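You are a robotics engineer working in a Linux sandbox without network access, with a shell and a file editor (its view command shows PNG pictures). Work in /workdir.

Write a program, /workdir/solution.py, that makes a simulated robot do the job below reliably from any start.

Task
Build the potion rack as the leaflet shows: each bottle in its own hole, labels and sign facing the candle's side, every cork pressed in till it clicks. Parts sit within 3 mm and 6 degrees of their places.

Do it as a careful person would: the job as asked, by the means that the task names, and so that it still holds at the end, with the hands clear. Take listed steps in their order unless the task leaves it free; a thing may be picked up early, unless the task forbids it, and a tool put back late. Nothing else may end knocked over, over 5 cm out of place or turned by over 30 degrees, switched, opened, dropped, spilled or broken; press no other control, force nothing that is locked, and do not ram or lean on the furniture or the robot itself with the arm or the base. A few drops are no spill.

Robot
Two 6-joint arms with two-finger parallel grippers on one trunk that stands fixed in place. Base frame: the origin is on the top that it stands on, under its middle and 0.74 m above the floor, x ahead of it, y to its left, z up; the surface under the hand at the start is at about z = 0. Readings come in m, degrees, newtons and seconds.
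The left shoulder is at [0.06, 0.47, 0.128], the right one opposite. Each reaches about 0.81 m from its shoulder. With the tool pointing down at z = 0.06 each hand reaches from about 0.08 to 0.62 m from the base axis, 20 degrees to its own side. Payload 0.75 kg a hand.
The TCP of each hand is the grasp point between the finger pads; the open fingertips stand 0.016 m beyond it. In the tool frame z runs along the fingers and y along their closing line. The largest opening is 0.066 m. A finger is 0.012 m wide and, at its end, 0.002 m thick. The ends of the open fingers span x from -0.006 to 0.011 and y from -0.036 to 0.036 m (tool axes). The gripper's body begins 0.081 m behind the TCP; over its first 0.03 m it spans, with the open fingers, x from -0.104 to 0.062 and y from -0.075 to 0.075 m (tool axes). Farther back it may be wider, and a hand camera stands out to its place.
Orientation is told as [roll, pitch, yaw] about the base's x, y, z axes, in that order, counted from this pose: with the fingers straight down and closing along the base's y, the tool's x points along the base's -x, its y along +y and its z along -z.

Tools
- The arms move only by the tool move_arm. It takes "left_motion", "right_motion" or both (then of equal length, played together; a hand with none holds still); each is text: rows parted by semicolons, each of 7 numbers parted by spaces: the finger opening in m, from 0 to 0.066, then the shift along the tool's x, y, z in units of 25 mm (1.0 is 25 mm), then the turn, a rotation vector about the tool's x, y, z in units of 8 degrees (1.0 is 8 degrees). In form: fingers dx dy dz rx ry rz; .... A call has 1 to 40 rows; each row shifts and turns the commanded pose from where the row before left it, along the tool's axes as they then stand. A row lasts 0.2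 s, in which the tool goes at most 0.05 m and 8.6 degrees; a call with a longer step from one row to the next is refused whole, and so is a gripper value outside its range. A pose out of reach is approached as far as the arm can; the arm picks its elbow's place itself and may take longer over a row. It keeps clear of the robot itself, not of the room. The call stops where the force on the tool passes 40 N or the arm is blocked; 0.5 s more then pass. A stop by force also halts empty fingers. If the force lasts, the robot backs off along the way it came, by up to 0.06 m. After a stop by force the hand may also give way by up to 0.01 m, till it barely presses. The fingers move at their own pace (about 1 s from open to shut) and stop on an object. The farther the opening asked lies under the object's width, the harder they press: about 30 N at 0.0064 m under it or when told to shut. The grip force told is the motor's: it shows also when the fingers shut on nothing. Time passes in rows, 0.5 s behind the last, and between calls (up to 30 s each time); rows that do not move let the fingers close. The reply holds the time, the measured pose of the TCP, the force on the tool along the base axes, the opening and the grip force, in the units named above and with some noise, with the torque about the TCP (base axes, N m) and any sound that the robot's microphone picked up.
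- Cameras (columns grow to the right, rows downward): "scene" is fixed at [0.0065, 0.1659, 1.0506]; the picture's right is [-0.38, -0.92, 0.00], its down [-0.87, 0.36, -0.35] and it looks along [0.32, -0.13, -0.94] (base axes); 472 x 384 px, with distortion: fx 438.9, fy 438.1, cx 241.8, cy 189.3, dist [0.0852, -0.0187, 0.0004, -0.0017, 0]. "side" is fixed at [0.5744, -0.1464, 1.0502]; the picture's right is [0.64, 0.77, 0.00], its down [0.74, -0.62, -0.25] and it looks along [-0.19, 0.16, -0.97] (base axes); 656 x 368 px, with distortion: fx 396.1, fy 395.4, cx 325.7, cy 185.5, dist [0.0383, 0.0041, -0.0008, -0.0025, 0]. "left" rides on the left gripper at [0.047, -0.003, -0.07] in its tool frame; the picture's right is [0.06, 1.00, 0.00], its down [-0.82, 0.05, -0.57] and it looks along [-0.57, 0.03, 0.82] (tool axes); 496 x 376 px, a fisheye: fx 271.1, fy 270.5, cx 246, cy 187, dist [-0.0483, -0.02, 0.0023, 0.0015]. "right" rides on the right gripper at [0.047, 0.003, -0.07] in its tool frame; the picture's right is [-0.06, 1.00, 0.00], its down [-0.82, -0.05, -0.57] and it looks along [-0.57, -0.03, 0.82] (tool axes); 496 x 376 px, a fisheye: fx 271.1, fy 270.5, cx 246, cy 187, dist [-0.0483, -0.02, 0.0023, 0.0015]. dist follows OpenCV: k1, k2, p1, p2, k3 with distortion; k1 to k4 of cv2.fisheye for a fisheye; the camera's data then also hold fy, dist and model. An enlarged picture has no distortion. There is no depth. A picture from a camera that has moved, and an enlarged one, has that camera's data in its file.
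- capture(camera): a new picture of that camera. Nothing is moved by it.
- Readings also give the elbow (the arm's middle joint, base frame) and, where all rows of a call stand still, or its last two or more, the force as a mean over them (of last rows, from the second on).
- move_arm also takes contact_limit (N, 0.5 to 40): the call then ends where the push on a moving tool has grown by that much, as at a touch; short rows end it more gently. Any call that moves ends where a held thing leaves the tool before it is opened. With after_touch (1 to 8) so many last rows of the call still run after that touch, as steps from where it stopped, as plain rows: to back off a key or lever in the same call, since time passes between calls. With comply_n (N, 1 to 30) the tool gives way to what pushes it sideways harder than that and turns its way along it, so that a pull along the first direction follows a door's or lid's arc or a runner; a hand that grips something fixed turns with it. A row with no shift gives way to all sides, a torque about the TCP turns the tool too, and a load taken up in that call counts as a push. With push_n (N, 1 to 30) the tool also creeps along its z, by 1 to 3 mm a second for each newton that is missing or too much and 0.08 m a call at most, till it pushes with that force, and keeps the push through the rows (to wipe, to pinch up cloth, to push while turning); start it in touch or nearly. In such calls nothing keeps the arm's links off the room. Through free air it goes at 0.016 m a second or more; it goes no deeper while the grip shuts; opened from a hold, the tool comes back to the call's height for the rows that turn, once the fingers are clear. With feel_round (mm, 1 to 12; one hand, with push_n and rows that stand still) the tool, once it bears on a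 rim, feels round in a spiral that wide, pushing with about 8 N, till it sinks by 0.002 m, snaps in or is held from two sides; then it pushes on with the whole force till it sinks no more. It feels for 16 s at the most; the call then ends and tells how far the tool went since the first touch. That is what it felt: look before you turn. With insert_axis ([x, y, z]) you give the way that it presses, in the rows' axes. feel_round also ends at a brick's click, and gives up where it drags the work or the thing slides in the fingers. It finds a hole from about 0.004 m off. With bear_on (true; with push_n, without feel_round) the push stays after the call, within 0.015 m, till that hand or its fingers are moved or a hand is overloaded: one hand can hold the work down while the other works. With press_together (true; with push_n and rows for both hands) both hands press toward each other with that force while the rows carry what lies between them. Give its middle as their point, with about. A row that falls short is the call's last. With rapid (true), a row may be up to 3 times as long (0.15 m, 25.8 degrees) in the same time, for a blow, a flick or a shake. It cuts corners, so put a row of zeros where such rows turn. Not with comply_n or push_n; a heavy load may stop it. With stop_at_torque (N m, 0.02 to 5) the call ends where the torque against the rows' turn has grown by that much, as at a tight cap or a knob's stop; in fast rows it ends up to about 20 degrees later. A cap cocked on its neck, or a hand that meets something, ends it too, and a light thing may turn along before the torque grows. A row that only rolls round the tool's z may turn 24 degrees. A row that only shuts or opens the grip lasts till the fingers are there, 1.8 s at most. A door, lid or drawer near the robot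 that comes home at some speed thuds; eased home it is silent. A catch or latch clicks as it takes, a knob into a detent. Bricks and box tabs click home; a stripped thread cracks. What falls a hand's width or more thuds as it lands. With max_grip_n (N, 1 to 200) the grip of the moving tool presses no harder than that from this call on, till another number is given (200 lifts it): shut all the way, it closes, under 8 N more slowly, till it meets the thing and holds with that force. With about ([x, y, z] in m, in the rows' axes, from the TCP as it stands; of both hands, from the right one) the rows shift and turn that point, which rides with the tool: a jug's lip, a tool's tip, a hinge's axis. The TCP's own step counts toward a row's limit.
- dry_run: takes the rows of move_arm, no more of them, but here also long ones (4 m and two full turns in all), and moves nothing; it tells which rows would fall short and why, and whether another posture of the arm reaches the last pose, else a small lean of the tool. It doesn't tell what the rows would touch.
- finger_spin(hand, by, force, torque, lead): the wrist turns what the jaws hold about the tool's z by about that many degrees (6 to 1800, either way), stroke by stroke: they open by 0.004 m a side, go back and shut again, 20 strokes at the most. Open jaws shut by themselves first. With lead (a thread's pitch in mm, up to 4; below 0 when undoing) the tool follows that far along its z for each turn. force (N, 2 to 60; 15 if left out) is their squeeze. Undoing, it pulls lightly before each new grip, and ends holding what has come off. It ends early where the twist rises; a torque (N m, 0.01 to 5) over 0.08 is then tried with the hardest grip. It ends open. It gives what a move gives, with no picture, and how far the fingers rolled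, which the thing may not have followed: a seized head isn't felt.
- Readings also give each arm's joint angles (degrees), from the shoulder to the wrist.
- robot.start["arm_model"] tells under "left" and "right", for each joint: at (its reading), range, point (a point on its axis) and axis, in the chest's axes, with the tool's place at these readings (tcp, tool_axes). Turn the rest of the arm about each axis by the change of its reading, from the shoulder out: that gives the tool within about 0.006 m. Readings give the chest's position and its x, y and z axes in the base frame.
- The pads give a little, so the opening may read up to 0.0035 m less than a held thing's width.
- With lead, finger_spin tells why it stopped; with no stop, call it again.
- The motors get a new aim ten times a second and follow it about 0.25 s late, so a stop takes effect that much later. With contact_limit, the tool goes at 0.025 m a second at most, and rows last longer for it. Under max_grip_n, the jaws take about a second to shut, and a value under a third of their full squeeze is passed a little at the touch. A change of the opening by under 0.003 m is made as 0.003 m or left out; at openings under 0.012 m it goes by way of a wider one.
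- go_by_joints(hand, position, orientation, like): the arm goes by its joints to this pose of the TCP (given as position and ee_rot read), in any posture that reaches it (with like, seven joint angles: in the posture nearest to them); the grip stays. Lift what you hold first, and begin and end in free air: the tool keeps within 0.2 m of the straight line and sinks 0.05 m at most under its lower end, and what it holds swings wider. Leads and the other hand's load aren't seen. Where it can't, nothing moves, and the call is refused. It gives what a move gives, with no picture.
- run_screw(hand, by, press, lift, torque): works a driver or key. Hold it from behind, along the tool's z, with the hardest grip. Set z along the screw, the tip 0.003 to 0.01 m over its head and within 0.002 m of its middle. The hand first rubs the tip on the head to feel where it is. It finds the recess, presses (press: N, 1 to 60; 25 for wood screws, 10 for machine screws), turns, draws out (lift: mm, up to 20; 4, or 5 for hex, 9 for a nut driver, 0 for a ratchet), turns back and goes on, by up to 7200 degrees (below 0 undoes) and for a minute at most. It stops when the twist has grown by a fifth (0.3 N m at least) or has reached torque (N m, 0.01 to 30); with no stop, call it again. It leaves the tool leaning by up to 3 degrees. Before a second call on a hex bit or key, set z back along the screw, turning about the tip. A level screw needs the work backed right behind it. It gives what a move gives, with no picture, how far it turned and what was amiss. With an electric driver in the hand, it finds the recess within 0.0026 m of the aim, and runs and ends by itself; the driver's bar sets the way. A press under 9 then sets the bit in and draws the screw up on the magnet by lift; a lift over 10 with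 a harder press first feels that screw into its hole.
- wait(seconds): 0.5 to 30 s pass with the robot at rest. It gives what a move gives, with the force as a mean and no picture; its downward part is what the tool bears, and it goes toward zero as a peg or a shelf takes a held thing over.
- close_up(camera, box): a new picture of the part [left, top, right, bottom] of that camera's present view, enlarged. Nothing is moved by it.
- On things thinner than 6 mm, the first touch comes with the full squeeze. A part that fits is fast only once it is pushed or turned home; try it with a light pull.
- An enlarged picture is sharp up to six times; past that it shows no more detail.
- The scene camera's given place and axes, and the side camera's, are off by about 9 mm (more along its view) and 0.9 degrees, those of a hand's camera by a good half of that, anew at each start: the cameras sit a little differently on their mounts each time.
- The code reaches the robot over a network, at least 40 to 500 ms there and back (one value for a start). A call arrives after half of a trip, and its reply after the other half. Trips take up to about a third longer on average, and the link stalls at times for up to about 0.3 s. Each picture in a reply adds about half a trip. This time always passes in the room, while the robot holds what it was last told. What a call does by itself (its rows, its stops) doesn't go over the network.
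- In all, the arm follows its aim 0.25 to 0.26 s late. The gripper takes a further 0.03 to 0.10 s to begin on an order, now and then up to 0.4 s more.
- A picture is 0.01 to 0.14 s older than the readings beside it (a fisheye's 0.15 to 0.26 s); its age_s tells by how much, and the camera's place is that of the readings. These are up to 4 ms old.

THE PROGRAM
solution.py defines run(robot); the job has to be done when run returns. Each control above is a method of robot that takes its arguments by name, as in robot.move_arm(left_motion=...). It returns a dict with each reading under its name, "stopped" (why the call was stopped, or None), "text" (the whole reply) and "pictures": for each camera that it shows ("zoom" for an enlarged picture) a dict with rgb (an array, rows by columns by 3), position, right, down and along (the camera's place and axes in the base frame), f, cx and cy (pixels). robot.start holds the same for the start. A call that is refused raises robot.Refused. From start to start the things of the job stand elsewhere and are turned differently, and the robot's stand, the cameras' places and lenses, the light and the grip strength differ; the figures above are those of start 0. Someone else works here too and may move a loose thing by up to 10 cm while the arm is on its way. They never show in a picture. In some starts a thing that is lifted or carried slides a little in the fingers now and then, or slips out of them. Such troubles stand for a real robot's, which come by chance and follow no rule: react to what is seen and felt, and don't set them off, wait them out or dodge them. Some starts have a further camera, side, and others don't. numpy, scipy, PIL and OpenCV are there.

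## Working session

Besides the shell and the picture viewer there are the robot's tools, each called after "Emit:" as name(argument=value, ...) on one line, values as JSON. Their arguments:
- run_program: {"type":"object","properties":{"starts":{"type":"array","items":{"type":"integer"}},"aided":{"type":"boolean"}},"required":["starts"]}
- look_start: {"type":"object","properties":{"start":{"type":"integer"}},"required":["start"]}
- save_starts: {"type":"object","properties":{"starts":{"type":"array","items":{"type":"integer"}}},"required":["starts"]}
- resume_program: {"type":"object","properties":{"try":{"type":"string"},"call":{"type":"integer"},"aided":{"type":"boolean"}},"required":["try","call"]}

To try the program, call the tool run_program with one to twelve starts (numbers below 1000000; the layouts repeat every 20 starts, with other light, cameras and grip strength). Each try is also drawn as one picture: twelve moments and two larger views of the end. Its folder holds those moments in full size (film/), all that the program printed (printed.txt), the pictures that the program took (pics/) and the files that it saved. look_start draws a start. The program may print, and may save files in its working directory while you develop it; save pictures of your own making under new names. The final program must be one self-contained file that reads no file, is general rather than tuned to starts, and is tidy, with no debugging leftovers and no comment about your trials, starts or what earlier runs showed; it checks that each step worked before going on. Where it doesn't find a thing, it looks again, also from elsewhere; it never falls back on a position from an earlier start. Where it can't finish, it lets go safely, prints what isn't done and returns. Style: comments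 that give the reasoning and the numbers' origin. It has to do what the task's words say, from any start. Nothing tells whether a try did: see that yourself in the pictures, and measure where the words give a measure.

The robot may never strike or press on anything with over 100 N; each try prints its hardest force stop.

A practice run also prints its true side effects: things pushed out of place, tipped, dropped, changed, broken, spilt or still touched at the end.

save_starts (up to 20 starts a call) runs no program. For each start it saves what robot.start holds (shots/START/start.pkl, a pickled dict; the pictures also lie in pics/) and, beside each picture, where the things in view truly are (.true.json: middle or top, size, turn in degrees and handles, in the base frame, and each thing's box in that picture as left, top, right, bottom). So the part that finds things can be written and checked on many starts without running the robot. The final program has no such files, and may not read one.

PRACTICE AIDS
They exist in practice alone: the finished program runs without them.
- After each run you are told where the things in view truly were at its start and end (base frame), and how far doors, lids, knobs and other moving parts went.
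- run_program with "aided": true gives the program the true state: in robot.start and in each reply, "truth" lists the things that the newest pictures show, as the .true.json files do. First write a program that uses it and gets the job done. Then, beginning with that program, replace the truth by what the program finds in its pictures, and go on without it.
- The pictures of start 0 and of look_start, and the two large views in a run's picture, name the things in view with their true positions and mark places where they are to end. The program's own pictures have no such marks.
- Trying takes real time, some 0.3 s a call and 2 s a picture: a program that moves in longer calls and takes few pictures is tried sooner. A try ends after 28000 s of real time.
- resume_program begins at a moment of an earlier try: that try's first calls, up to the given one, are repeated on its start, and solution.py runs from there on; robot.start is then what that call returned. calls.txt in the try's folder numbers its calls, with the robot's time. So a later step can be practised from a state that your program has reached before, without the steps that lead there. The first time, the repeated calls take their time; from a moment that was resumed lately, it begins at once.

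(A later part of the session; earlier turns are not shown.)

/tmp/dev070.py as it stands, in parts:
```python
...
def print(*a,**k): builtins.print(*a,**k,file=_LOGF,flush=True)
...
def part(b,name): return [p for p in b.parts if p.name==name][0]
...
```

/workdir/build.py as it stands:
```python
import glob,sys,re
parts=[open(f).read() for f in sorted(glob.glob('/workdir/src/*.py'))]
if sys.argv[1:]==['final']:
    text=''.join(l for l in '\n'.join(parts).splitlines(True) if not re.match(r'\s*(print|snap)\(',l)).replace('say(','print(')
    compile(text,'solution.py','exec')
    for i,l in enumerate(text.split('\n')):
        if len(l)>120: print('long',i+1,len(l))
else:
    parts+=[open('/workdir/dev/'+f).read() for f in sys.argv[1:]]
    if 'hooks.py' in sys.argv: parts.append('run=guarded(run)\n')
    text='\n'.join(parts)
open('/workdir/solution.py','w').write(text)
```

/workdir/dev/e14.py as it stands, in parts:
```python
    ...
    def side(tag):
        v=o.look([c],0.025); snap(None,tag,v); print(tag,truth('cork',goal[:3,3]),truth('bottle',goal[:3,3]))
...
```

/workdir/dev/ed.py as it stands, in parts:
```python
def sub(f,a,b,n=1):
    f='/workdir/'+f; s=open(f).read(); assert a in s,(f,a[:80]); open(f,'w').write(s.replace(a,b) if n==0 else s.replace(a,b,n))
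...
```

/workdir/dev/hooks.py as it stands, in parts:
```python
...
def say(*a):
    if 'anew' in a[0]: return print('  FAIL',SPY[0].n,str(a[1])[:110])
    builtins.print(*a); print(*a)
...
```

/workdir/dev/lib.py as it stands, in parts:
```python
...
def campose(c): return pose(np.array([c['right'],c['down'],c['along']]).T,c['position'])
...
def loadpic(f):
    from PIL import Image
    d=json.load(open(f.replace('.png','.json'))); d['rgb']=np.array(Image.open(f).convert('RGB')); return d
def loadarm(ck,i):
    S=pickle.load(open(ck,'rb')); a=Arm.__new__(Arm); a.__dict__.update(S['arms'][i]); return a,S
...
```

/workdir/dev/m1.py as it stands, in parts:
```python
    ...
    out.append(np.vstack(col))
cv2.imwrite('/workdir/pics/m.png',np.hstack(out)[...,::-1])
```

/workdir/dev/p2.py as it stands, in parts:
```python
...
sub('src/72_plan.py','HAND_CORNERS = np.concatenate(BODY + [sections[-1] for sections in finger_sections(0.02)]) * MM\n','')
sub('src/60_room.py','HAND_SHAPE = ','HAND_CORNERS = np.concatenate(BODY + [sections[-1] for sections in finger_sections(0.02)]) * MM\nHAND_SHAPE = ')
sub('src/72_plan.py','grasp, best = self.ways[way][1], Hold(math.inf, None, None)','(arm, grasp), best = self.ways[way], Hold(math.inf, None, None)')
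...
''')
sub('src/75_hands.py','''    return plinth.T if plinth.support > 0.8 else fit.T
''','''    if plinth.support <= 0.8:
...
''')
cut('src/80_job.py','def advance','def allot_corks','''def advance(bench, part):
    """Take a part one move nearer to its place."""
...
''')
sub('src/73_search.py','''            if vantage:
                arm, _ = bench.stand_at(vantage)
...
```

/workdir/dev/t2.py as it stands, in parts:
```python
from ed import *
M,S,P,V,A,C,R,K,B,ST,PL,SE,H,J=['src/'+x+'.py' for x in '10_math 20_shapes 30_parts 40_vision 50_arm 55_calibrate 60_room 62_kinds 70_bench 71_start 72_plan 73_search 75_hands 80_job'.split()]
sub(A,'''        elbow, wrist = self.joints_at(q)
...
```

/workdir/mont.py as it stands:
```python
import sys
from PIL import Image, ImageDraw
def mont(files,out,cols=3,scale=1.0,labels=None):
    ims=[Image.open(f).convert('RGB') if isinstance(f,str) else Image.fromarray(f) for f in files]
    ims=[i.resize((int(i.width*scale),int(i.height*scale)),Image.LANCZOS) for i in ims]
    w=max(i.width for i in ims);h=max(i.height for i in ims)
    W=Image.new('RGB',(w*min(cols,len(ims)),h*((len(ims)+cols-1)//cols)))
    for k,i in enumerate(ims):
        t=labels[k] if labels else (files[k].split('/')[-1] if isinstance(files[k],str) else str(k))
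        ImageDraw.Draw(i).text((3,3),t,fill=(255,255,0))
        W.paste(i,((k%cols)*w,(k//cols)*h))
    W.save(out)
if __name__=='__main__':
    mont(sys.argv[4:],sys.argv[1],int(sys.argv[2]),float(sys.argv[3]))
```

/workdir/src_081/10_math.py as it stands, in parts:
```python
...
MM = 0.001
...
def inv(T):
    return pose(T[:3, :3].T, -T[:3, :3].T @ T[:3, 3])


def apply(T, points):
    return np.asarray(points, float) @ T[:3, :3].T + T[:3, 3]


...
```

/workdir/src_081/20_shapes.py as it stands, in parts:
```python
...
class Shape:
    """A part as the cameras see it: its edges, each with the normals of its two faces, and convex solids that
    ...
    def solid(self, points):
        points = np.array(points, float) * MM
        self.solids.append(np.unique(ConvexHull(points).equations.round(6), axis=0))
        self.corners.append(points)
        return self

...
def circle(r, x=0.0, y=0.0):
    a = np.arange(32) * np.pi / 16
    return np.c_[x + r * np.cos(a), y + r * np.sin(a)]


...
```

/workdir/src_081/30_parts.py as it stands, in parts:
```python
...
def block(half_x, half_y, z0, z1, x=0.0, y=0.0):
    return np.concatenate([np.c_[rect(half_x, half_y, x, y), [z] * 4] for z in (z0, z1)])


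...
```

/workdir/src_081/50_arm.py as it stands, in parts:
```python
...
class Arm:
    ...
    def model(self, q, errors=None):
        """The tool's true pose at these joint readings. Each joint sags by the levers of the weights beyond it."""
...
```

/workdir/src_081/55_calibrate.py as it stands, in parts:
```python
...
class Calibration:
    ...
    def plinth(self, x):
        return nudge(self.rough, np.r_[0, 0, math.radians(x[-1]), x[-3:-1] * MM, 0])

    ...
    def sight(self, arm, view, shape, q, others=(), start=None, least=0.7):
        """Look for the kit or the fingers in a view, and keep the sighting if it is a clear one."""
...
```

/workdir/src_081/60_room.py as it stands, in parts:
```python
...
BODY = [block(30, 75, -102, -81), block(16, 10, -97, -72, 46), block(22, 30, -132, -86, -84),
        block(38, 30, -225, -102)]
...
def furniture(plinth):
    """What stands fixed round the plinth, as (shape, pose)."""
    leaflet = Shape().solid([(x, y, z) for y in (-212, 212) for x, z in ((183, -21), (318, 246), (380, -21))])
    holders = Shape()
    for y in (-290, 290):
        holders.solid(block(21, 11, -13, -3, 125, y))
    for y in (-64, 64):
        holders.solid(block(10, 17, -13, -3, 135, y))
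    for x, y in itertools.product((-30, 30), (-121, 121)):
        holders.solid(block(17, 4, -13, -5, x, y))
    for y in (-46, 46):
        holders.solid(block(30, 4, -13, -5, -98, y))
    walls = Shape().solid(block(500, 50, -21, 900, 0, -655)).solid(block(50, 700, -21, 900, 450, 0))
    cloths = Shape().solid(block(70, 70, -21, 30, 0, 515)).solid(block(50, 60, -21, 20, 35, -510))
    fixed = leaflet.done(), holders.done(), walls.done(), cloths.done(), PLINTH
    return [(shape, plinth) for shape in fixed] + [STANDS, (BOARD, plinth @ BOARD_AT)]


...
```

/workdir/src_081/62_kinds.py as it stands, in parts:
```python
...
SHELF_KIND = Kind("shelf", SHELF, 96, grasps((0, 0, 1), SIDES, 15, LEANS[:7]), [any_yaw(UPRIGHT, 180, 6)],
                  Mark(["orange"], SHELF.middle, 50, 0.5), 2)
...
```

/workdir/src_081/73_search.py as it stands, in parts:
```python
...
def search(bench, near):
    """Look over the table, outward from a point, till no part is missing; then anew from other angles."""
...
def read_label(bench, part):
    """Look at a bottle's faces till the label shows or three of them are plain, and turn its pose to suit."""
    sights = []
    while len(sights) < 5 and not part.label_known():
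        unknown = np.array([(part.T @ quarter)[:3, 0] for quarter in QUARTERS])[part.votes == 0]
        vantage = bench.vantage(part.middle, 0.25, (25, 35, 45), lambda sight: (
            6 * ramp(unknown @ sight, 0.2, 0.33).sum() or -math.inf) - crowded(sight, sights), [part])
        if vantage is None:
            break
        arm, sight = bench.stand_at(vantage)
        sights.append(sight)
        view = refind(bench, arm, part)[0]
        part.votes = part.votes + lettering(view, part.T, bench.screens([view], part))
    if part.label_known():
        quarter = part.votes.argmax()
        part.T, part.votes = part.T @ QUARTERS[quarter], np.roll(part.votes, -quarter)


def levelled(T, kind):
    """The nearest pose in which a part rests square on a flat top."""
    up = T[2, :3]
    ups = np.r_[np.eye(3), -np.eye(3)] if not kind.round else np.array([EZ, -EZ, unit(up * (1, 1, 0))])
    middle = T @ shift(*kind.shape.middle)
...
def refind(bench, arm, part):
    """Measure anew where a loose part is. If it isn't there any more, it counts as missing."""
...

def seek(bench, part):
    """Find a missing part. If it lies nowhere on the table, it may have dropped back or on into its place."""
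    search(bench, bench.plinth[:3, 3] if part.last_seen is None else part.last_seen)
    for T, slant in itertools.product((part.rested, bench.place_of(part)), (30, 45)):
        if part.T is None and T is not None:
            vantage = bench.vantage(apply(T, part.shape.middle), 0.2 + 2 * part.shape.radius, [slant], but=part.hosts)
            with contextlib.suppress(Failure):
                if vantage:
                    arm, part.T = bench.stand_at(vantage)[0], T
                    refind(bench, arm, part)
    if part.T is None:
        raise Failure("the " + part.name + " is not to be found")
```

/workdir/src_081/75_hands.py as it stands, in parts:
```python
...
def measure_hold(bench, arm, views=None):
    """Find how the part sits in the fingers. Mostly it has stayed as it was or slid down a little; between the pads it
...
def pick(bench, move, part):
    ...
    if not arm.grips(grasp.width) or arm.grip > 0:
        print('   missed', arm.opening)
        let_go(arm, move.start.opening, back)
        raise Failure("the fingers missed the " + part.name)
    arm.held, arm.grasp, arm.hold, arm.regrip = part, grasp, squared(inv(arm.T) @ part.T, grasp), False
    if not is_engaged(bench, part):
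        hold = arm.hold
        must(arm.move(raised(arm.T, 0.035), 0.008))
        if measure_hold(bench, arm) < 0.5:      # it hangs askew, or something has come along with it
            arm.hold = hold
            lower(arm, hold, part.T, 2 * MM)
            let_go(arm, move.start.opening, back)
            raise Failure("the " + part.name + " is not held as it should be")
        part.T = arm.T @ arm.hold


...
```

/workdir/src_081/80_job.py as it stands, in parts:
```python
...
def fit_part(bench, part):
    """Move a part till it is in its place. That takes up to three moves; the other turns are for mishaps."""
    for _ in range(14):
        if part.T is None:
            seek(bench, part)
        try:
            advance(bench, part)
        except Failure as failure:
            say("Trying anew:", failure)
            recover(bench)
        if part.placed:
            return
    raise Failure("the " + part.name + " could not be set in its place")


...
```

View /workdir/runs/081_start64/film/09_1822s.png

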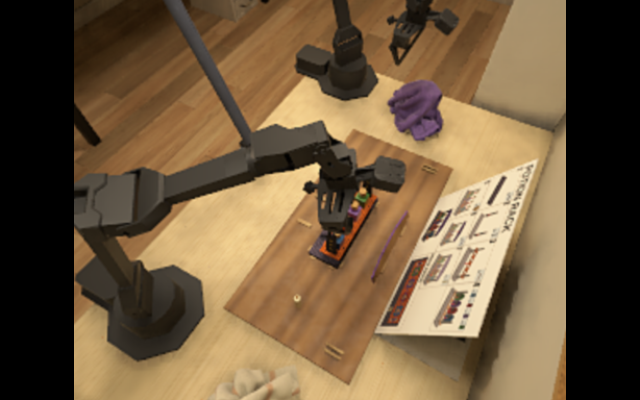

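View /workdir/runs/081_start64/film.png

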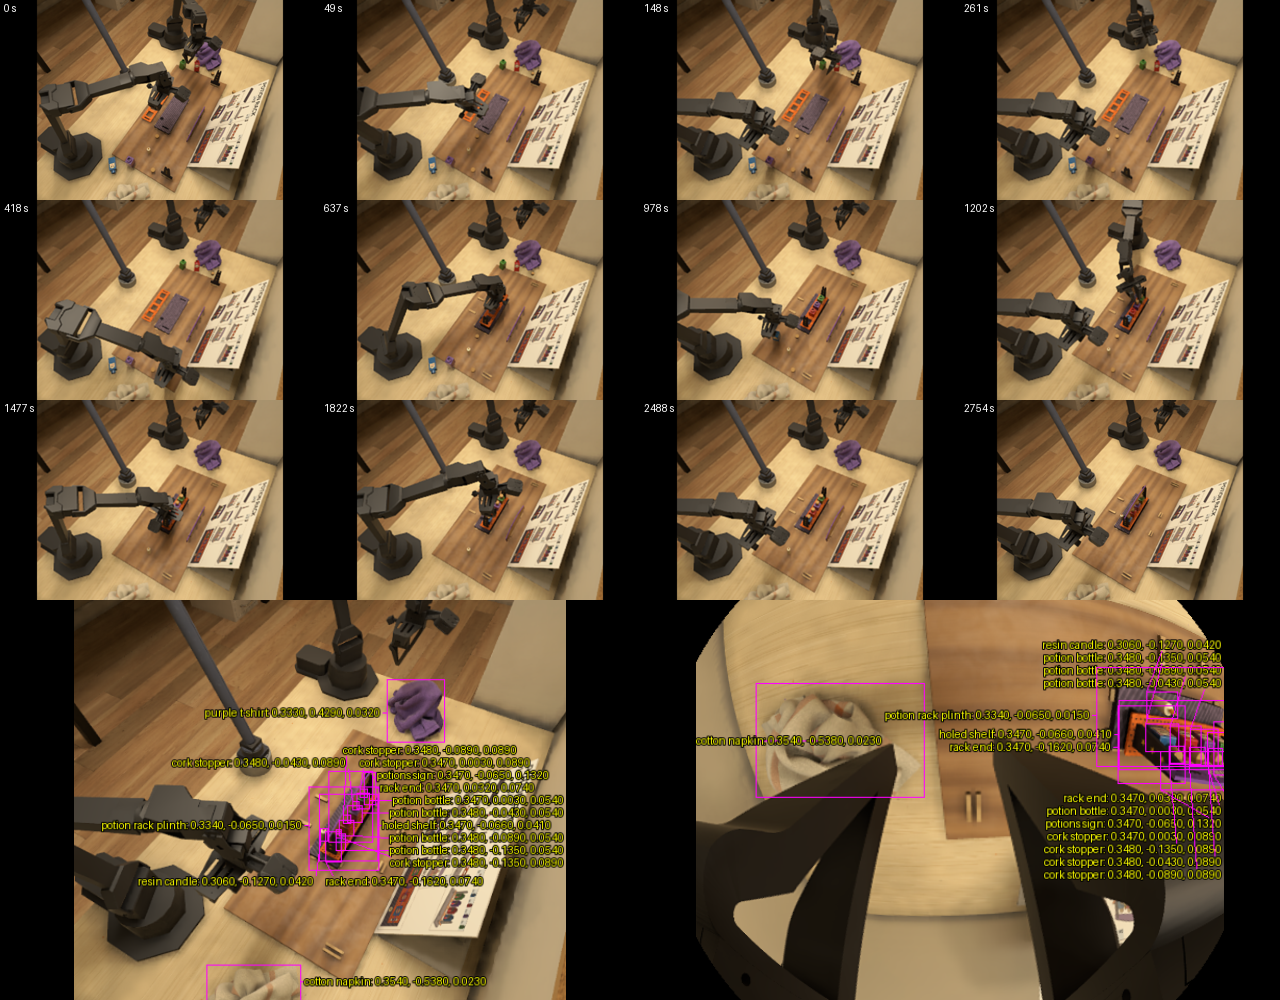

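```bash
cd /workdir && cat > dev/w3.py <<'E'
import sys,glob; sys.path.insert(0,'/workdir/dev')
from lib import *
a,S=loadarm('/workdir/runs/081_start64/ck_found.pkl',1)
q=np.array([10.972,68.376,53.907,-0.264,107.455,110.83])
T=a.model(q); print(T, S['plinth'])
for b in BODY:
    p=apply(inv(S['plinth'])@T,b*MM); print(p.min(0),p.max(0))
E
python3 dev/w3.py; ls runs/081_start64/pics | head -8;  ls runs/081_start64/pics | grep -E "^11[34]"; ls shots | head -80 | tr '\n' ' '
```

```text
[[ 0.1909  0.9814 -0.0223  0.4517]
 [ 0.9804 -0.1917 -0.0448  0.5402]
 [-0.0483 -0.0133 -0.9987  0.2874]
 [ 0.      0.      0.      1.    ]] [[ 1.      0.0088  0.      0.3361]
 [-0.0088  1.      0.     -0.0682]
 [ 0.      0.      1.      0.021 ]
 [ 0.      0.      0.      1.    ]]
[0.0328 0.5699 0.3448] [0.1916 0.6572 0.3707]
[0.1074 0.6403 0.3351] [0.1334 0.6765 0.3619]
[0.0633 0.5037 0.3548] [0.1313 0.56   0.4037]
[0.076  0.5712 0.366 ] [0.1515 0.6624 0.4933]
000_left.json
000_left.png
000_right.json
000_right.png
000_scene.json
000_scene.png
000_side.json
000_side.png
1131_zoom.json
1131_zoom.png
1135_zoom.json
1135_zoom.png
1139_zoom.json
1139_zoom.png
1142_zoom.json
1142_zoom.png
1145_zoom.json
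1145_zoom.png
1149_zoom.json
1149_zoom.png
0 1 10 100 101 102 103 104 105 106 107 108 109 11 110 111 112 113 114 115 116 117 118 119 12 120 121 122 123 124 125 126 127 128 129 13 130 131 132 133 134 135 136 137 138 139 14 140 141 142 143 144 145 146 147 148 149 15 150 151 152 153 154 155 156 157 158 16 17 18 19 2 26 3 4 5 6 7 8 9 
```

```bash
cd /workdir && cat > dev/w4.py <<'E'
import sys,glob; sys.path.insert(0,'/workdir/dev')
from lib import *
ims=[]
for n in (64,1,2,7):
    f='/workdir/runs/081_start64/pics/000_side.png' if n==64 else '/workdir/shots/%d/pics/000_side.png'%n
    if not os.path.exists(f):
        g=glob.glob('/workdir/shots/%d/pics/*side.png'%n)
        if not g: continue
        f=g[0]
    d=loadpic(f); T=campose(d); K=np.array([[d['f'],0,d['cx']],[0,d['fy'],d['cy']],[0,0,1]])
    im=cv2.resize(d['rgb'],None,fx=1.5,fy=1.5,interpolation=cv2.INTER_CUBIC)
    def pr(p):
        l=apply(inv(T),np.array(p,float)); return (cv2.projectPoints(l,np.zeros(3),np.zeros(3),K,np.array(d['dist']))[0][:,0]*1.5).astype(int)
    for x in np.arange(0.2,0.91,0.1):
        for y in np.arange(0.4,0.81,0.1):
            p=pr([[x,y,0]])[0]; cv2.circle(im,tuple(p.tolist()),2,(255,0,0),-1); cv2.putText(im,'%d,%d'%(round(x*10),round(y*10)),tuple(p.tolist()),0,.3,(0,0,255),1)
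    ims.append(im)
cv2.imwrite('/workdir/pics/m.png',np.vstack([i[:552,:984] for i in ims[:2]])[...,::-1]); print([i.shape for i in ims])
E
python3 dev/w4.py
```

```text
[(552, 984, 3), (552, 984, 3), (552, 984, 3), (552, 984, 3)]
```

View /workdir/pics/m.png

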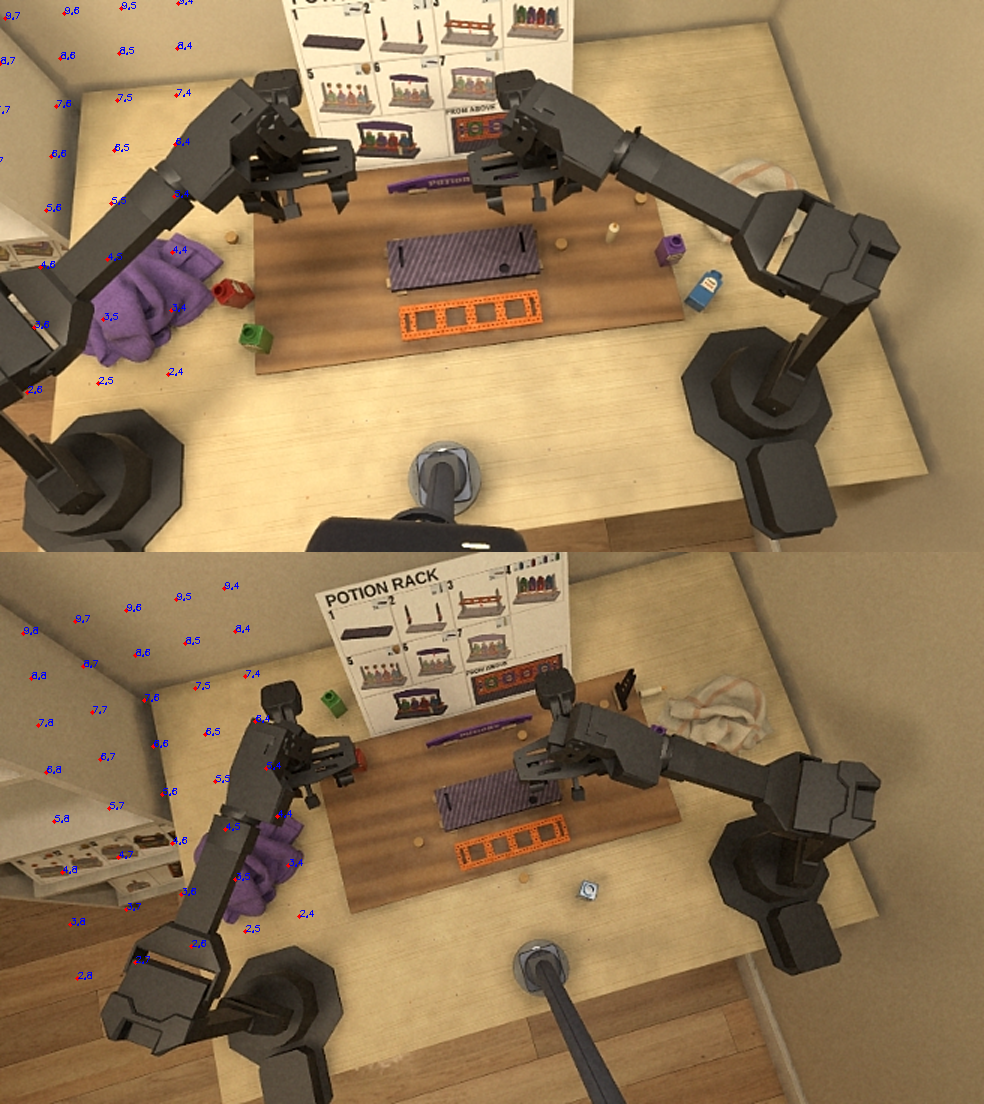

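```bash
cd /workdir/dev && cat ed.py && cat ../src/62_kinds.py && python3 - <<'E'
from ed import *
sub('60_room','''    walls = Shape().solid(block(500, 50, -21, 900, 0, -655)).solid(block(50, 700, -21, 900, 450, 0))
''','''    walls = Shape().solid(block(500, 50, -21, 900, 0, -655)).solid(block(50, 700, -21, 900, 450, 0))
    walls.solid(block(200, 100, -21, 900, 310, 735))        # the bookcase at the table's left end
''')
sub('75_hands','''        if measure_hold(bench, arm) < 0.5:      # it hangs askew, or something has come along with it
''','''        # A poor fit means that it hangs askew or that something has come along, unless only its edge is in sight.
        if measure_hold(bench, arm) < 0.5 and not part.kind.flat:
''')
sub('73_search','''def seek(bench, part):
    """Find a missing part. If it lies nowhere on the table, it may have dropped back or on into its place."""
    search(bench, bench.plinth[:3, 3] if part.last_seen is None else part.last_seen)
    for T, slant in''','''def revisit(bench, part):
    """Look for a missing part where it last rested and in its place, since it may have dropped into either."""
    for T, slant in''')
sub('73_search','''                    refind(bench, arm, part)
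    if part.T is None:
        raise''','''                    refind(bench, arm, part)


def seek(bench, part):
    """Find a missing part. The plates mostly stay near what held them; the small parts may be anywhere."""
    if part.kind.flat or part.kind is SHELF_KIND:
        revisit(bench, part)
    search(bench, bench.plinth[:3, 3] if part.last_seen is None else part.last_seen)
    revisit(bench, part)
    if part.T is None:
        raise''')
E
cd .. && diff -r src src_081; cat src/72_plan.py
```

```text
def sub(f,a,b,n=1):
    f='/workdir/'+f; s=open(f).read(); assert a in s,(f,a[:80]); open(f,'w').write(s.replace(a,b) if n==0 else s.replace(a,b,n))
def cut(f,a,b,new):
    """replace from marker a up to (not including) marker b (None = end)"""
    f='/workdir/'+f; s=open(f).read(); i=s.index(a); j=len(s) if b is None else s.index(b,i+1); open(f,'w').write(s[:i]+new+s[j:])

# ------------------------------------------------------------------ parts and ways to hold them

PINCH = np.array([2.5, 0, 11]) * MM     # the middle of the patch that grips, 5 mm behind the fingertips
TIPS = np.array([2.8, 0, 16]) * MM      # the middle of the shut fingertips
# T is the tool's pose in the part's frame. A rough grasp serves only to get a part out of a tight spot.
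Grasp = collections.namedtuple("Grasp", "T width cost rough")
# What gives a part away in a picture: colours, the point where they centre, their spread (mm), their least share.
Mark = collections.namedtuple("Mark", "tones point size share")
LEANS = np.array([0, 10, -10, 20, -20, 30, -30, 38, -38, 45, -45, 52, -52, 60, -60])
LEVEL = np.array([75, -75, 90, -90, 105, -105])         # for a part that lies
OVER = np.array([120, -120, 135, -135, 145, -145])      # for one that stands on its head


def grasps(point, yaws, width, leans, cost=0.0, back=0.0, rough=False):
    """Grasps at a point (mm), closing along the part's y turned by each yaw, and leaning about that line. The
    fingers stay back by so many mm from their usual depth."""
    turns = [rot("zy", yaw, lean) @ DOWN for yaw in yaws for lean in leans]
    return [Grasp(pose(R, np.multiply(point, MM) - R @ (PINCH + back * MM * EZ)), width * MM, cost + rough, rough)
            for R in turns]


class Kind:
    """entry is how far above its place (mm) a part first meets what takes it, and rests are the ways in which it
    can be at rest, each at several yaws. The shape is the same after each of so many turns about its z."""

    def __init__(self, name, shape, entry, ways, rests, mark, turns):
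        self.name, self.shape, self.entry, self.rests, self.mark = name, shape, entry * MM, rests, mark
        self.grasps = [g for g in ways if shape.distance(apply(g.T, BODY_POINTS)).min() > 8 * MM]
        self.turns = np.array([pose(rot("z", 360 * i / turns)) for i in range(turns)])
        self.round, self.flat = turns > 4, np.ptp(shape.points, axis=0)[:2].min() < 0.01
        spans = [np.linspace(a, b, 2 + int((b - a) / 0.006)) for a, b in zip(shape.points.min(0), shape.points.max(0))]
        grid = np.array(list(itertools.product(*spans)))
        points = np.r_[shape.edges[:, :3], grid[np.abs(shape.distance(grid) + 2 * MM) < 2.5 * MM]]
        self.skin = points[np.unique((points / 0.004).round(), axis=0, return_index=True)[1]]


def any_yaw(R, span=360, step=15):
    return [rot("z", yaw) @ R for yaw in range(0, span, step)]


SIDES, FACES = (0, 180), (90, 270)
UPRIGHT, LYING = np.eye(3), rot("y", 90)
QUARTERS = [pose(R) for R in any_yaw(UPRIGHT, step=90)]
# An end is held by its faces; only one that has fallen flat is taken by its edges, with the very fingertips.
END_GRASPS = (grasps((0, 0, 65), SIDES, 6, LEANS) + grasps((0, 0, 90), SIDES, 6, LEANS, 1.0)
              + grasps((0, 0, 50), FACES, 28, np.r_[LEANS[7:], LEVEL], 6.0, back=5))
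END_KIND = Kind("end", END, 9, END_GRASPS, [any_yaw(rot("x", 90), step=10)], Mark(["black"], EZ * 0.04, 14, 0.5), 2)
SHELF_KIND = Kind("shelf", SHELF, 96, grasps((0, 0, 1), SIDES, 15, LEANS[:7]), [any_yaw(UPRIGHT, 180, 6)],
                  Mark(["orange"], SHELF.middle, 50, 0.5), 2)
SIGN_RESTS = [[rot("z", yaw) for yaw in range(-60, 61, 6)], any_yaw(LYING, step=6)]
SIGN_KIND = Kind("sign", SIGN, 22, grasps((0, 0, 24), FACES, 4, LEANS), SIGN_RESTS,
                 Mark(["purple"], SIGN.middle, 40, 0.4), 2)
BOTTLE_GRASPS = (grasps((0, 0, 42), SIDES + FACES, 30, np.r_[LEANS, LEVEL])
                 + grasps((0, 0, 13), SIDES + FACES, 30, LEVEL, rough=True)
                 + grasps((0, 0, 64), range(0, 360, 30), 20, LEANS[:9], rough=True))        # by the lip
BOTTLE_KIND = Kind("bottle", BOTTLE, 22, BOTTLE_GRASPS, [any_yaw(UPRIGHT, 90), any_yaw(LYING)],
                   Mark(COLOURS, EZ * 0.04, 12, 0.05), 4)
# Distance is what one camera tells worst, and with the tool leaning back that would be sideways to the neck.
CORK_GRASPS = ([grasps((0, 0, 15), [0], 19, [lean], 2 * ramp(lean, 5, -20))[0] for lean in LEANS]
               + grasps((0, 0, 13), [0], 19, LEVEL) + grasps((0, 0, 9), [0], 19, OVER, back=0.5))
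CORK_KIND = Kind("cork", CORK, 8, CORK_GRASPS, [[UPRIGHT], [rot("y", 180)], any_yaw(LYING, step=30)],
                 Mark(["tan"], CORK.middle, 7, 0.5), 24)
CANDLE_GRASPS = (grasps((0, 0, 32), [0], 16, np.r_[LEANS, LEVEL], back=1.5)
                 + grasps((0, 0, 6), [0], 16, LEVEL, back=2, rough=True))
CANDLE_KIND = Kind("candle", CANDLE, 9, CANDLE_GRASPS, [[UPRIGHT], any_yaw(LYING)],
                   Mark(["flame"], EZ * 0.051, 4, 0.02), 24)


class Part:
    """place is its pose in the finished rack, from the middle of the plinth's top; hosts are the parts that take
    it there, if other than the plinth."""

    def __init__(self, name, kind, place, hosts=(), T=None, colour=None):
        self.name, self.kind, self.shape, self.T, self.colour = name, kind, kind.shape, T, colour
        self.votes = None                           # for a bottle's label being on each of its faces
        self.rested, self.last_seen = T, None       # its pose when last at rest; where it was before it got lost
        self.place, self.hosts, self.placed = shift(*np.multiply(place, MM)), hosts, False
        self.turns = kind.turns if kind.round else kind.turns[:1]       # in which it may be set in its place

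    @property
    def middle(self):
        return apply(self.T, self.shape.middle)

    def label_known(self):
        return self.votes is None or np.sum(self.votes > 0) == 1 or np.sum(self.votes < 0) == 3

    def lose(self):
        self.last_seen, self.T, self.placed = self.middle, None, False
        if self.kind is END_KIND:       # from now on its two faces can't be told apart
            self.turns = self.kind.turns


def kit(plinth):
    """The parts in the leaflet's order. The bottles run from left to right as in COLOURS, 46 mm apart."""
    ends = [Part(name + " end", END_KIND, (12, 97 * side, -9), T=plinth @ END_AT[side])
            for name, side in (("right", -1), ("left", 1))]
    shelf = Part("shelf", SHELF_KIND, (12, 0, 18), ends, plinth @ SHELF_AT)
    bottles = [Part(c + " bottle", BOTTLE_KIND, (12, 69 - 46 * i, 0), [shelf], colour=c)
               for i, c in enumerate(COLOURS)]
    corks = [Part(f"cork of the {b.name}", CORK_KIND, b.place[:3, 3] / MM + (0, 0, 58), [b]) for b in bottles]
    sign = Part("sign", SIGN_KIND, (12, 0, 92), ends, plinth @ SIGN_AT)
    return [*ends, shelf, *bottles, *corks, sign, Part("candle", CANDLE_KIND, (-29, -62, -9))]

# ------------------------------------------------------------------ choosing hand and grasp

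Hold = collections.namedtuple("Hold", "cost T opening")     # T is the part's pose, turned as suits the hand best
Move = collections.namedtuple("Move", "arm grasp start end final")
HOVER = 0.028           # how high above the mouth of its place a part is brought, with room for the arm's sag
MOVE_COST = 3.0         # as against a strained arm, a leaning tool or a tight fit, which cost up to about 3 each
GRAZE = 3 * MM          # as a last resort the hand may come that much too close, since it gives way by more


def standoff(part, grasp):
    """How far back along the tool's z the fingertips are clear of the part, with 2 cm to spare."""
    points = apply(inv(grasp.T), part.kind.skin)
    return 0.036 - points[np.abs(points[:, 0]) < 0.035, 2].min()


class Stand:
    """A part at one pose, or at several that look alike, and what it costs to hold it there in each of some ways
    (arm, grasp). The part leaves or comes upright by rise, and the hand along its own z. The costs begin as lower
    bounds, and take in the obstacles when hold is asked."""

    def __init__(self, part, poses, ways, obstacles, rise=0.03, lean_cost=6):
        self.part, self.poses, self.ways, self.obstacles, self.rise = part, poses, ways, obstacles, rise
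        self.tools, self.bounds, self.holds = poses @ np.array([grasp.T for _, grasp in ways])[:, None], 0, {}
        floor, strain = apply(poses[0], part.shape.points)[:, 2].min(), []
        for arm, own in itertools.groupby(range(len(ways)), lambda way: ways[way][0]):
            tools = self.tools[list(own)]
            reach = np.maximum(arm.strain(shift(z=rise) @ tools), arm.strain(tools @ shift(z=-0.05)))
            strain += list(arm.strain(tools) + 0.8 * reach)
        up = self.tools[..., 2, :]
        lowest = (up[..., :3] @ HAND_CORNERS.T).min(-1) + up[..., 3]
        # The fingers must close level on the part, or they would roll it.
        self.charge(np.where(lowest > min(floor, BOARD_TOP) - GRAZE, strain, math.inf)
                    + lean_cost * (1 + up[..., 2]) + 6 * np.abs(up[..., 1]))

    def charge(self, extra):
        self.bounds = self.bounds + extra
        self.costs = self.bounds.min(1)

    def hold(self, way):
        if way not in self.holds:
            (arm, grasp), best = self.ways[way], Hold(math.inf, None, None)
            for k, play in itertools.product(np.argsort(self.bounds[way]), (16 * MM, 9 * MM)):
                cost, opening = self.bounds[way][k] + 0.5 * (play < 0.01), min(grasp.width + play, 0.066)
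                if cost < best.cost:
                    cost += self.crowding(self.tools[way, k], grasp, opening) + self.blindness(arm, self.tools[way, k])
                    if cost < best.cost and arm.reaches(self.tools[way, k]):
                        best = Hold(cost, self.poses[k], opening)
            self.holds[way], self.costs[way] = best, best.cost
        return self.holds[way]

    def crowding(self, tool, grasp, opening):
        back, least = standoff(self.part, grasp), math.inf
        for T in (tool, tool @ shift(z=-back / 2), tool @ shift(z=-back), raised(tool, self.rise)):
            least = min(least, self.obstacles.hand(T, opening))
            if least < -GRAZE:
                return math.inf
        return 3 * ramp(least, 5 * MM, 0) ** 2 + 15 * ramp(least, 0, -GRAZE)

    def blindness(self, arm, tool):
        """A cost for something standing between the camera and the part, at the grasp or drawn back from it."""
        eyes = arm.mount()[:3, 3] - np.outer([0, 0.05], EZ)
        sights = apply(tool, np.linspace(eyes, 0.25 * eyes, 14).reshape(-1, 3))
        return 1.5 * ramp(self.obstacles.clearance(sights), 6 * MM, 0)


def cloth_cost(bench, stand):
    """A cost for fingertips that would come down on a cloth and pinch it along with the part."""
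    sides = np.array([[grasp.width / 2 + 8 * MM] for _, grasp in stand.ways])[..., None] * stand.tools[..., :3, 1]
    tips = (stand.tools @ np.r_[TIPS, 1])[..., :3] + np.array([sides, -sides])
    beside = HEMS.distance(apply(inv(bench.plinth), tips).reshape(-1, 3)).reshape(tips.shape[:-1])
    return 10 * ramp(beside.min(0), 5 * MM, -20 * MM)


def free_spots(bench, part):
    """Spots on the board, and how much room is left round a part that is set down on each."""
    grid = itertools.product(np.arange(-0.12, 0.1, 0.015), np.arange(-0.27, 0.28, 0.015), [0])
    spots = apply(bench.plinth @ BOARD_AT, list(grid))
    things = [(PLINTH, bench.plinth), bench.fixed[1]] + bench.things(part)
    return spots, np.min([shape.distance(apply(inv(T), spots)) for shape, T in things], 0) - part.shape.radius


def stages(bench, part, ways, obstacles):
    """Stands on free spots of the board, where a part can be set down to be taken anew."""
    spots, room = free_spots(bench, part)
    rests = [R for R in sum(part.kind.rests, []) if not (part.kind.flat and R[2, 2] > 0.9)]     # it would topple
    stands = []
    for x, y in ((-0.1, 0), (-0.07, 0.15), (-0.07, -0.15), (0, 0.23), (0, -0.23), (-0.1, 0.26), (-0.1, -0.26)):
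        worth = np.minimum(room, 0.04) - 0.25 * np.linalg.norm(spots - apply(bench.plinth, (x, y, 0)), axis=1)
        for R in rests if room[worth.argmax()] > 0.003 else []:
            foot = np.r_[(R @ part.shape.middle)[:2], (part.shape.points @ R[2]).min()]
            stands.append(Stand(part, pose(R, spots[worth.argmax()] - foot) @ part.kind.turns, ways, obstacles))
    return stands


def cheapest_chain(start, goal, between, may_finish):
    """The cheapest moves from start to goal, three at most, as (cost, [(stand, way, stand), ...])."""
    stands, extra = [start] + between, MOVE_COST + np.array([grasp.cost for _, grasp in start.ways])
    barred = np.array([0 if may_finish(stand) else math.inf for stand in stands])
    while True:
        costs, to_go, layers = np.array([stand.costs for stand in stands]), None, []
        for _ in range(3):
            arrive = goal.costs[None] if to_go is None else costs[1:] + to_go[1:, None]
            leave = costs + extra + arrive.min(0, initial=math.inf) + (barred[:, None] if to_go is None else 0)
            to_go = leave.min(1)
            layers.append((to_go[0], leave, arrive))
        count = int(np.argmin([layer[0] for layer in layers]))
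        if math.isinf(layers[count][0]):
            return math.inf, []
        at, chain = 0, []
        for i in range(count, -1, -1):
            way = layers[i][1][at].argmin()
            after = layers[i][2][:, way].argmin() + 1
            chain.append((stands[at], way, stands[after] if i else goal))
            at = after
        unsure = [(stand, way) for a, way, b in chain for stand in (a, b) if way not in stand.holds]
        if not unsure:
            return layers[count][0], chain
        unsure[0][0].hold(unsure[0][1])


def next_move(bench, part):
    """The first move of the cheapest way to bring a part to its place, from where it is or as it is held."""
    kind, obstacles, holder = part.kind, bench.obstacles(None, part), bench.holder(part)
    ways = [(arm, grasp) for arm in bench.arms for grasp in kind.grasps]
    ways += [(holder, holder.grasp._replace(T=inv(holder.hold), cost=0))] if holder else []
    start = Stand(part, part.T @ part.turns, ways, obstacles)
    goal = Stand(part, bench.place_of(part) @ part.turns, ways, obstacles, kind.entry + HOVER, 15)
    start.charge(cloth_cost(bench, start))
    goal.charge(np.array([[math.inf if grasp.rough else 0] for _, grasp in ways]))
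    if holder:
        start.costs[:], start.costs[-1] = math.inf, 0
        start.holds[len(ways) - 1] = Hold(0, part.T, holder.opening)

    def may_finish(stand):
        """A stand's turns ignore where a part's face is, which only an upright part can make up for."""
        return part.label_known() if stand is start else len(part.turns) > 1 or tilt_of(stand.poses[0]) < 1

    cost, chain = cheapest_chain(start, goal, [], may_finish)
    barred = start if holder and holder.regrip else None
    if cost > 2 * MOVE_COST or barred:
        between = stages(bench, part, ways, obstacles)
        chain = cheapest_chain(start, goal, between, lambda at: at is not barred and may_finish(at))[1] or chain
    if not chain:
        raise Failure("no hand can bring the " + part.name + " to its place")
    print('plan', part.name, round(cost, 2), [(ways[w][0].side, Rotation.from_matrix(ways[w][1].T[:3,:3]@DOWN).as_euler('ZXY',degrees=True).round()[::2].tolist(), round(float(a.hold(w).cost), 1), round(float(b.hold(w).cost), 1), (b.hold(w).T[:3, 3] * 1000).round().tolist(), round(tilt_of(b.hold(w).T))) for a, w, b in chain])
    _, way, end = chain[0]
    return Move(*ways[way], start.hold(way), end.hold(way), end is goal)Traceback (most recent call last):
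  File "<stdin>", line 2, in <module>
  File "/workdir/dev/ed.py", line 2, in sub
    f='/workdir/'+f; s=open(f).read(); assert a in s,(f,a[:80]); open(f,'w').write(s.replace(a,b) if n==0 else s.replace(a,b,n))
                       ~~~~^^^
FileNotFoundError: [Errno 2] No such file or directory: '/workdir/60_room'
```

```bash
cd /workdir/dev && python3 - <<'E'
from ed import *
sub('src/60_room.py','''    walls = Shape().solid(block(500, 50, -21, 900, 0, -655)).solid(block(50, 700, -21, 900, 450, 0))
''','''    walls = Shape().solid(block(500, 50, -21, 900, 0, -655)).solid(block(50, 700, -21, 900, 450, 0))
    walls.solid(block(200, 100, -21, 900, 310, 735))        # the bookcase at the table's left end
''')
sub('src/75_hands.py','''        if measure_hold(bench, arm) < 0.5:      # it hangs askew, or something has come along with it
''','''        # A poor fit means that it hangs askew or that something has come along, unless only its edge is in sight.
        if measure_hold(bench, arm) < 0.5 and not part.kind.flat:
''')
sub('src/73_search.py','''def seek(bench, part):
    """Find a missing part. If it lies nowhere on the table, it may have dropped back or on into its place."""
    search(bench, bench.plinth[:3, 3] if part.last_seen is None else part.last_seen)
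    for T, slant in''','''def revisit(bench, part):
    """Look for a missing part where it last rested and in its place, since it may have dropped into either."""
    for T, slant in''')
sub('src/73_search.py','''                    refind(bench, arm, part)
    if part.T is None:
        raise''','''                    refind(bench, arm, part)


def seek(bench, part):
    """Find a missing part. The plates mostly stay in what held them; the small parts may be anywhere."""
    near = bench.plinth[:3, 3] if part.last_seen is None else part.last_seen
    if part.kind.flat or part.kind is SHELF_KIND:
        revisit(bench, part)
    search(bench, near)
    revisit(bench, part)
    if part.T is None:
        raise''')
E
cd .. && diff -r src src_081; cat src/71_start.py src/55_calibrate.py
```

```text
diff -r src/60_room.py src_081/60_room.py
68d67
<     walls.solid(block(200, 100, -21, 900, 310, 735))        # the bookcase at the table's left end
diff -r src/73_search.py src_081/73_search.py
246,247c246,248
< def revisit(bench, part):
<     """Look for a missing part where it last rested and in its place, since it may have dropped into either."""
---
> def seek(bench, part):
>     """Find a missing part. If it lies nowhere on the table, it may have dropped back or on into its place."""
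>     search(bench, bench.plinth[:3, 3] if part.last_seen is None else part.last_seen)
255,263d255
< 
< 
< def seek(bench, part):
<     """Find a missing part. The plates mostly stay in what held them; the small parts may be anywhere."""
<     near = bench.plinth[:3, 3] if part.last_seen is None else part.last_seen
<     if part.kind.flat or part.kind is SHELF_KIND:
<         revisit(bench, part)
<     search(bench, near)
<     revisit(bench, part)
diff -r src/75_hands.py src_081/75_hands.py
195,196c195
<         # A poor fit means that it hangs askew or that something has come along, unless only its edge is in sight.
<         if measure_hold(bench, arm) < 0.5 and not part.kind.flat:
---
>         if measure_hold(bench, arm) < 0.5:      # it hangs askew, or something has come along with it

# ------------------------------------------------------------------ finding the kit and calibrating on it

KIT = (Shape().add(PLINTH).add(SHELF, SHELF_AT).add(BOARD, BOARD_AT).add(SIGN, SIGN_AT).add(END, END_AT[1])
       .add(END, END_AT[-1]).done())
# Looks at the kit for the left arm (the right one mirrors them), spread over the postures that the job needs: the
# point looked at (from the plinth, m), the tool's yaw, pitch and roll (degrees), and the distance (m).
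CALIBRATION_LOOKS = (
    (-0.035, 0.06, 0, -20, -10, 0.26), (-0.035, 0.06, 0, 0, -30, 0.28), (-0.035, 0.06, -60, -40, 0, 0.3),
    (-0.035, 0.06, -90, -20, 0, 0.28), (-0.035, 0.06, 80, 5, 0, 0.28), (-0.04, 0.0, 0, 10, 0, 0.2),
    (-0.04, 0.0, -150, -10, 10, 0.2), (0.09, 0.22, 20, -10, 0, 0.26), (0.09, 0.22, -130, -25, 0, 0.26),
    (-0.07, 0.17, -60, -25, 0, 0.25), (-0.06, 0.1, 130, -10, -15, 0.24))


def kit_in(view):
    """The plinth's pose as told by the orange shelf that lies before it, or None."""
    mask = cv2.morphologyEx(np.uint8(view.tone("orange") > 0.4), cv2.MORPH_CLOSE, np.ones((5, 5)))
    best = 0.06, None
    for contour in cv2.findContours(mask, cv2.RETR_EXTERNAL, cv2.CHAIN_APPROX_SIMPLE)[0]:
        (x, y), sides, angle = cv2.minAreaRect(np.float32(view.at_height(contour[:, 0], 0.02)[:, :2]))
        misfit = np.abs(np.sort(sides) - (0.054, 0.216)).sum()
        if misfit < best[0] and view.inside(contour, 2).all():
            yaw = (angle + 90 * (sides[0] > sides[1]) + 90) % 180 - 90
            best = misfit, pose(rot("z", yaw), (x, y, PLINTH_TOP + SHELF_AT[2, 3])) @ inv(SHELF_AT)
    return best[1]


def look_pose(arm, plinth, x, y, yaw, pitch, roll, distance):
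    R = plinth[:3, :3] @ rot("zyx", arm.sign * yaw, pitch, arm.sign * roll) @ DOWN
    return lifted(arm, arm.eye_on(apply(plinth, (x, arm.sign * y, 0)), R, distance, 8), 0.16)


def balance(arm, plinth):
    """Set the camera's white balance by the board's wood, and give a wide view with that balance."""
    view = arm.look()
    grid = list(itertools.product(np.linspace(-0.13, 0.1, 24), np.linspace(-0.28, 0.28, 40), [BOARD_AT[2, 3]]))
    pixels = view.project(apply(plinth, grid))
    colours = sample(unclipped(view.picture["rgb"]), pixels[view.inside(pixels)])
    warmth = colours[:, 0] - colours[:, 2]
    arm.white = np.median(colours[warmth >= np.percentile(warmth, 30)], axis=0) / BOARD_RGB
    return arm.look()


def find_kit(bench, arm):
    """A wide view with the kit in it, and the plinth's pose there. The search begins in the middle of the stretch
    that both hands reach."""
    near = shift(0.31, -0.02, PLINTH_TOP) if bench.plinth is None else bench.plinth
    for x, y in ((0, 0), (0, -0.07), (0, 0.09), (0.07, 0), (-0.07, 0)):
        bench.travel(arm, look_pose(arm, shift(x, y) @ near, -0.05, 0.02, 0, -10, -12, 0.29))
        view = balance(arm, shift(x, y) @ near)
        for red in (1, 1.06, 0.94):
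            seen = kit_in(View(view.picture, view.T, arm.white * (red, 1, 1)))
            if seen is not None and distance_between(seen, near) < 0.25:
                view = balance(arm, seen)
                fit = locate(KIT, seen, spread(3, 15), [view], [fingers_in(view)])
                if fit.support > 0.6 and fit.count > 120:
                    return view, fit.T
    raise Failure("the kit is not to be seen")


def calibrate(bench):
    """The readings are off by millimetres and degrees, so each arm first learns its errors from its own camera."""
    calibration = None
    for arm in bench.arms:
        view, seen = find_kit(bench, arm)
        yaw = math.degrees(math.atan2(seen[1, 0], seen[0, 0]))
        calibration = calibration or Calibration(bench.arms, pose(rot("z", yaw), (*seen[:2, 3], PLINTH_TOP)))
        bench.lay_out(calibration.plinth(calibration.x))
        good = [calibration.sight(arm, view, KIT, view.q, [fingers_in(view)], seen)]
        openings = [0.066, 0.03]
        for look in CALIBRATION_LOOKS:
            bench.lay_out(calibration.plinth(calibration.x))
            T = look_pose(arm, bench.plinth, *look)
            if math.isinf(arm.strain(T)) or bench.obstacles(None).hand(raised(T, -0.06), 0.066) < 0:
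                print('   skip', look)
                continue
            bench.travel(arm, T)
            if openings:
                arm.fingers(openings[0])
                view = arm.look(arm.T[:3, 3], 0.045)
                view.T = view.mount
                if calibration.sight(arm, view, fingers_shape(arm.opening), None, least=0.9):
                    openings.pop(0)
                arm.fingers(0.066)
            view = arm.look()
            start = None if sum(good) > 3 else kit_in(view)
            good.append(calibration.sight(arm, view, KIT, view.q, [fingers_in(view), bench.fixed[0]], start))
        if sum(good) < 5 or 0.066 in openings:
            raise Failure(f"the {arm.side} camera gives too few clear views of the kit")
    bench.lay_out(calibration.plinth(calibration.x))
    return calibration

# ------------------------------------------------------------------ finding the readings' errors

def fingers_in(view):
    """The fingers as they hide things in this view."""
    return fingers_shape(view.opening), view.T @ inv(view.mount)


class Calibration:
    """Fits both arms' error models, and the kit's x, y and yaw, to sightings of the fingers and of the kit."""

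    def __init__(self, arms, rough):
        self.arms, self.rough, self.sightings = arms, rough, []
        self.sizes = np.r_[ERROR_SIZES, ERROR_SIZES, 25, 25, 4]
        self.x, self.cov = np.zeros(len(self.sizes)), np.diag(self.sizes ** 2)

    def plinth(self, x):
        return nudge(self.rough, np.r_[0, 0, math.radians(x[-1]), x[-3:-1] * MM, 0])

    def own(self, arm):
        return np.arange(len(ERROR_SIZES)) + len(ERROR_SIZES) * self.arms.index(arm)

    def expected(self, arm, q, x):
        """The kit's pose in the camera's frame or, with no joint readings given, that of the fingers."""
        errors = x[self.own(arm)]
        return inv(arm.mount(errors)) @ (np.eye(4) if q is None else inv(arm.model(q, errors)) @ self.plinth(x))

    def slopes(self, arm, q, eye):
        """How the thing seems to move, in front of a camera at eye, when each unknown grows by one."""
        J, now = np.zeros((6, len(self.x))), eye @ self.expected(arm, q, self.x)
        for i in [*self.own(arm), -3, -2, -1]:
            J[:, i] = gap(eye @ self.expected(arm, q, self.x + 0.01 * np.eye(len(self.x))[i]), now) / 0.01
        return J

    def sight(self, arm, view, shape, q, others=(), start=None, least=0.7):
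        """Look for the kit or the fingers in a view, and keep the sighting if it is a clear one."""
        T, J = view.T @ self.expected(arm, q, self.x), self.slopes(arm, q, view.T)
        noise = about(spread(0.06, 0.2), view.T, T)
        fit = locate(shape, T, 3 * (J @ self.cov @ J.T + noise), [view], others, None if start is None else [start])
        snap(fit, 'cal')
        print('   cal', arm.side, q is None, round(fit.support, 2), fit.count, fmt(gap(fit.T, T)))
        if fit.support < least or fit.count < 40:
            return False
        soften = np.linalg.inv(np.eye(6) + fit.info @ noise)
        self.sightings.append((arm, q, view.T, fit.T, soften @ fit.info, soften @ fit.pull))
        self.solve()
        return True

    def solve(self):
        for _ in range(2):
            A = np.diag(self.sizes ** -2.0)
            b = -A @ self.x
            for arm, q, eye, seen, info, pull in self.sightings:
                off = gap(eye @ self.expected(arm, q, self.x), seen)
                J, weight = self.slopes(arm, q, eye), 1 / math.sqrt(1 + off @ info @ off / 30)
                A += weight * J.T @ info @ J
                b += weight * J.T @ (pull - info @ off)
            self.cov = np.linalg.inv(A)
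            self.x = self.x + self.cov @ b
        for arm in self.arms:
            arm.errors = self.x[self.own(arm)]
```

```bash
cd /workdir/dev && python3 - <<'E'
from ed import *
sub('src/80_job.py','''        except Failure as failure:
            say("Trying anew:", failure)''','''        except (Failure, bench.arms[0].robot.Refused) as failure:
            say("Trying anew:", failure)''')
E
cd .. && python3 build.py hooks.py && python3 -c "import ast;ast.parse(open('solution.py').read())"
```

```text
(no output)
```

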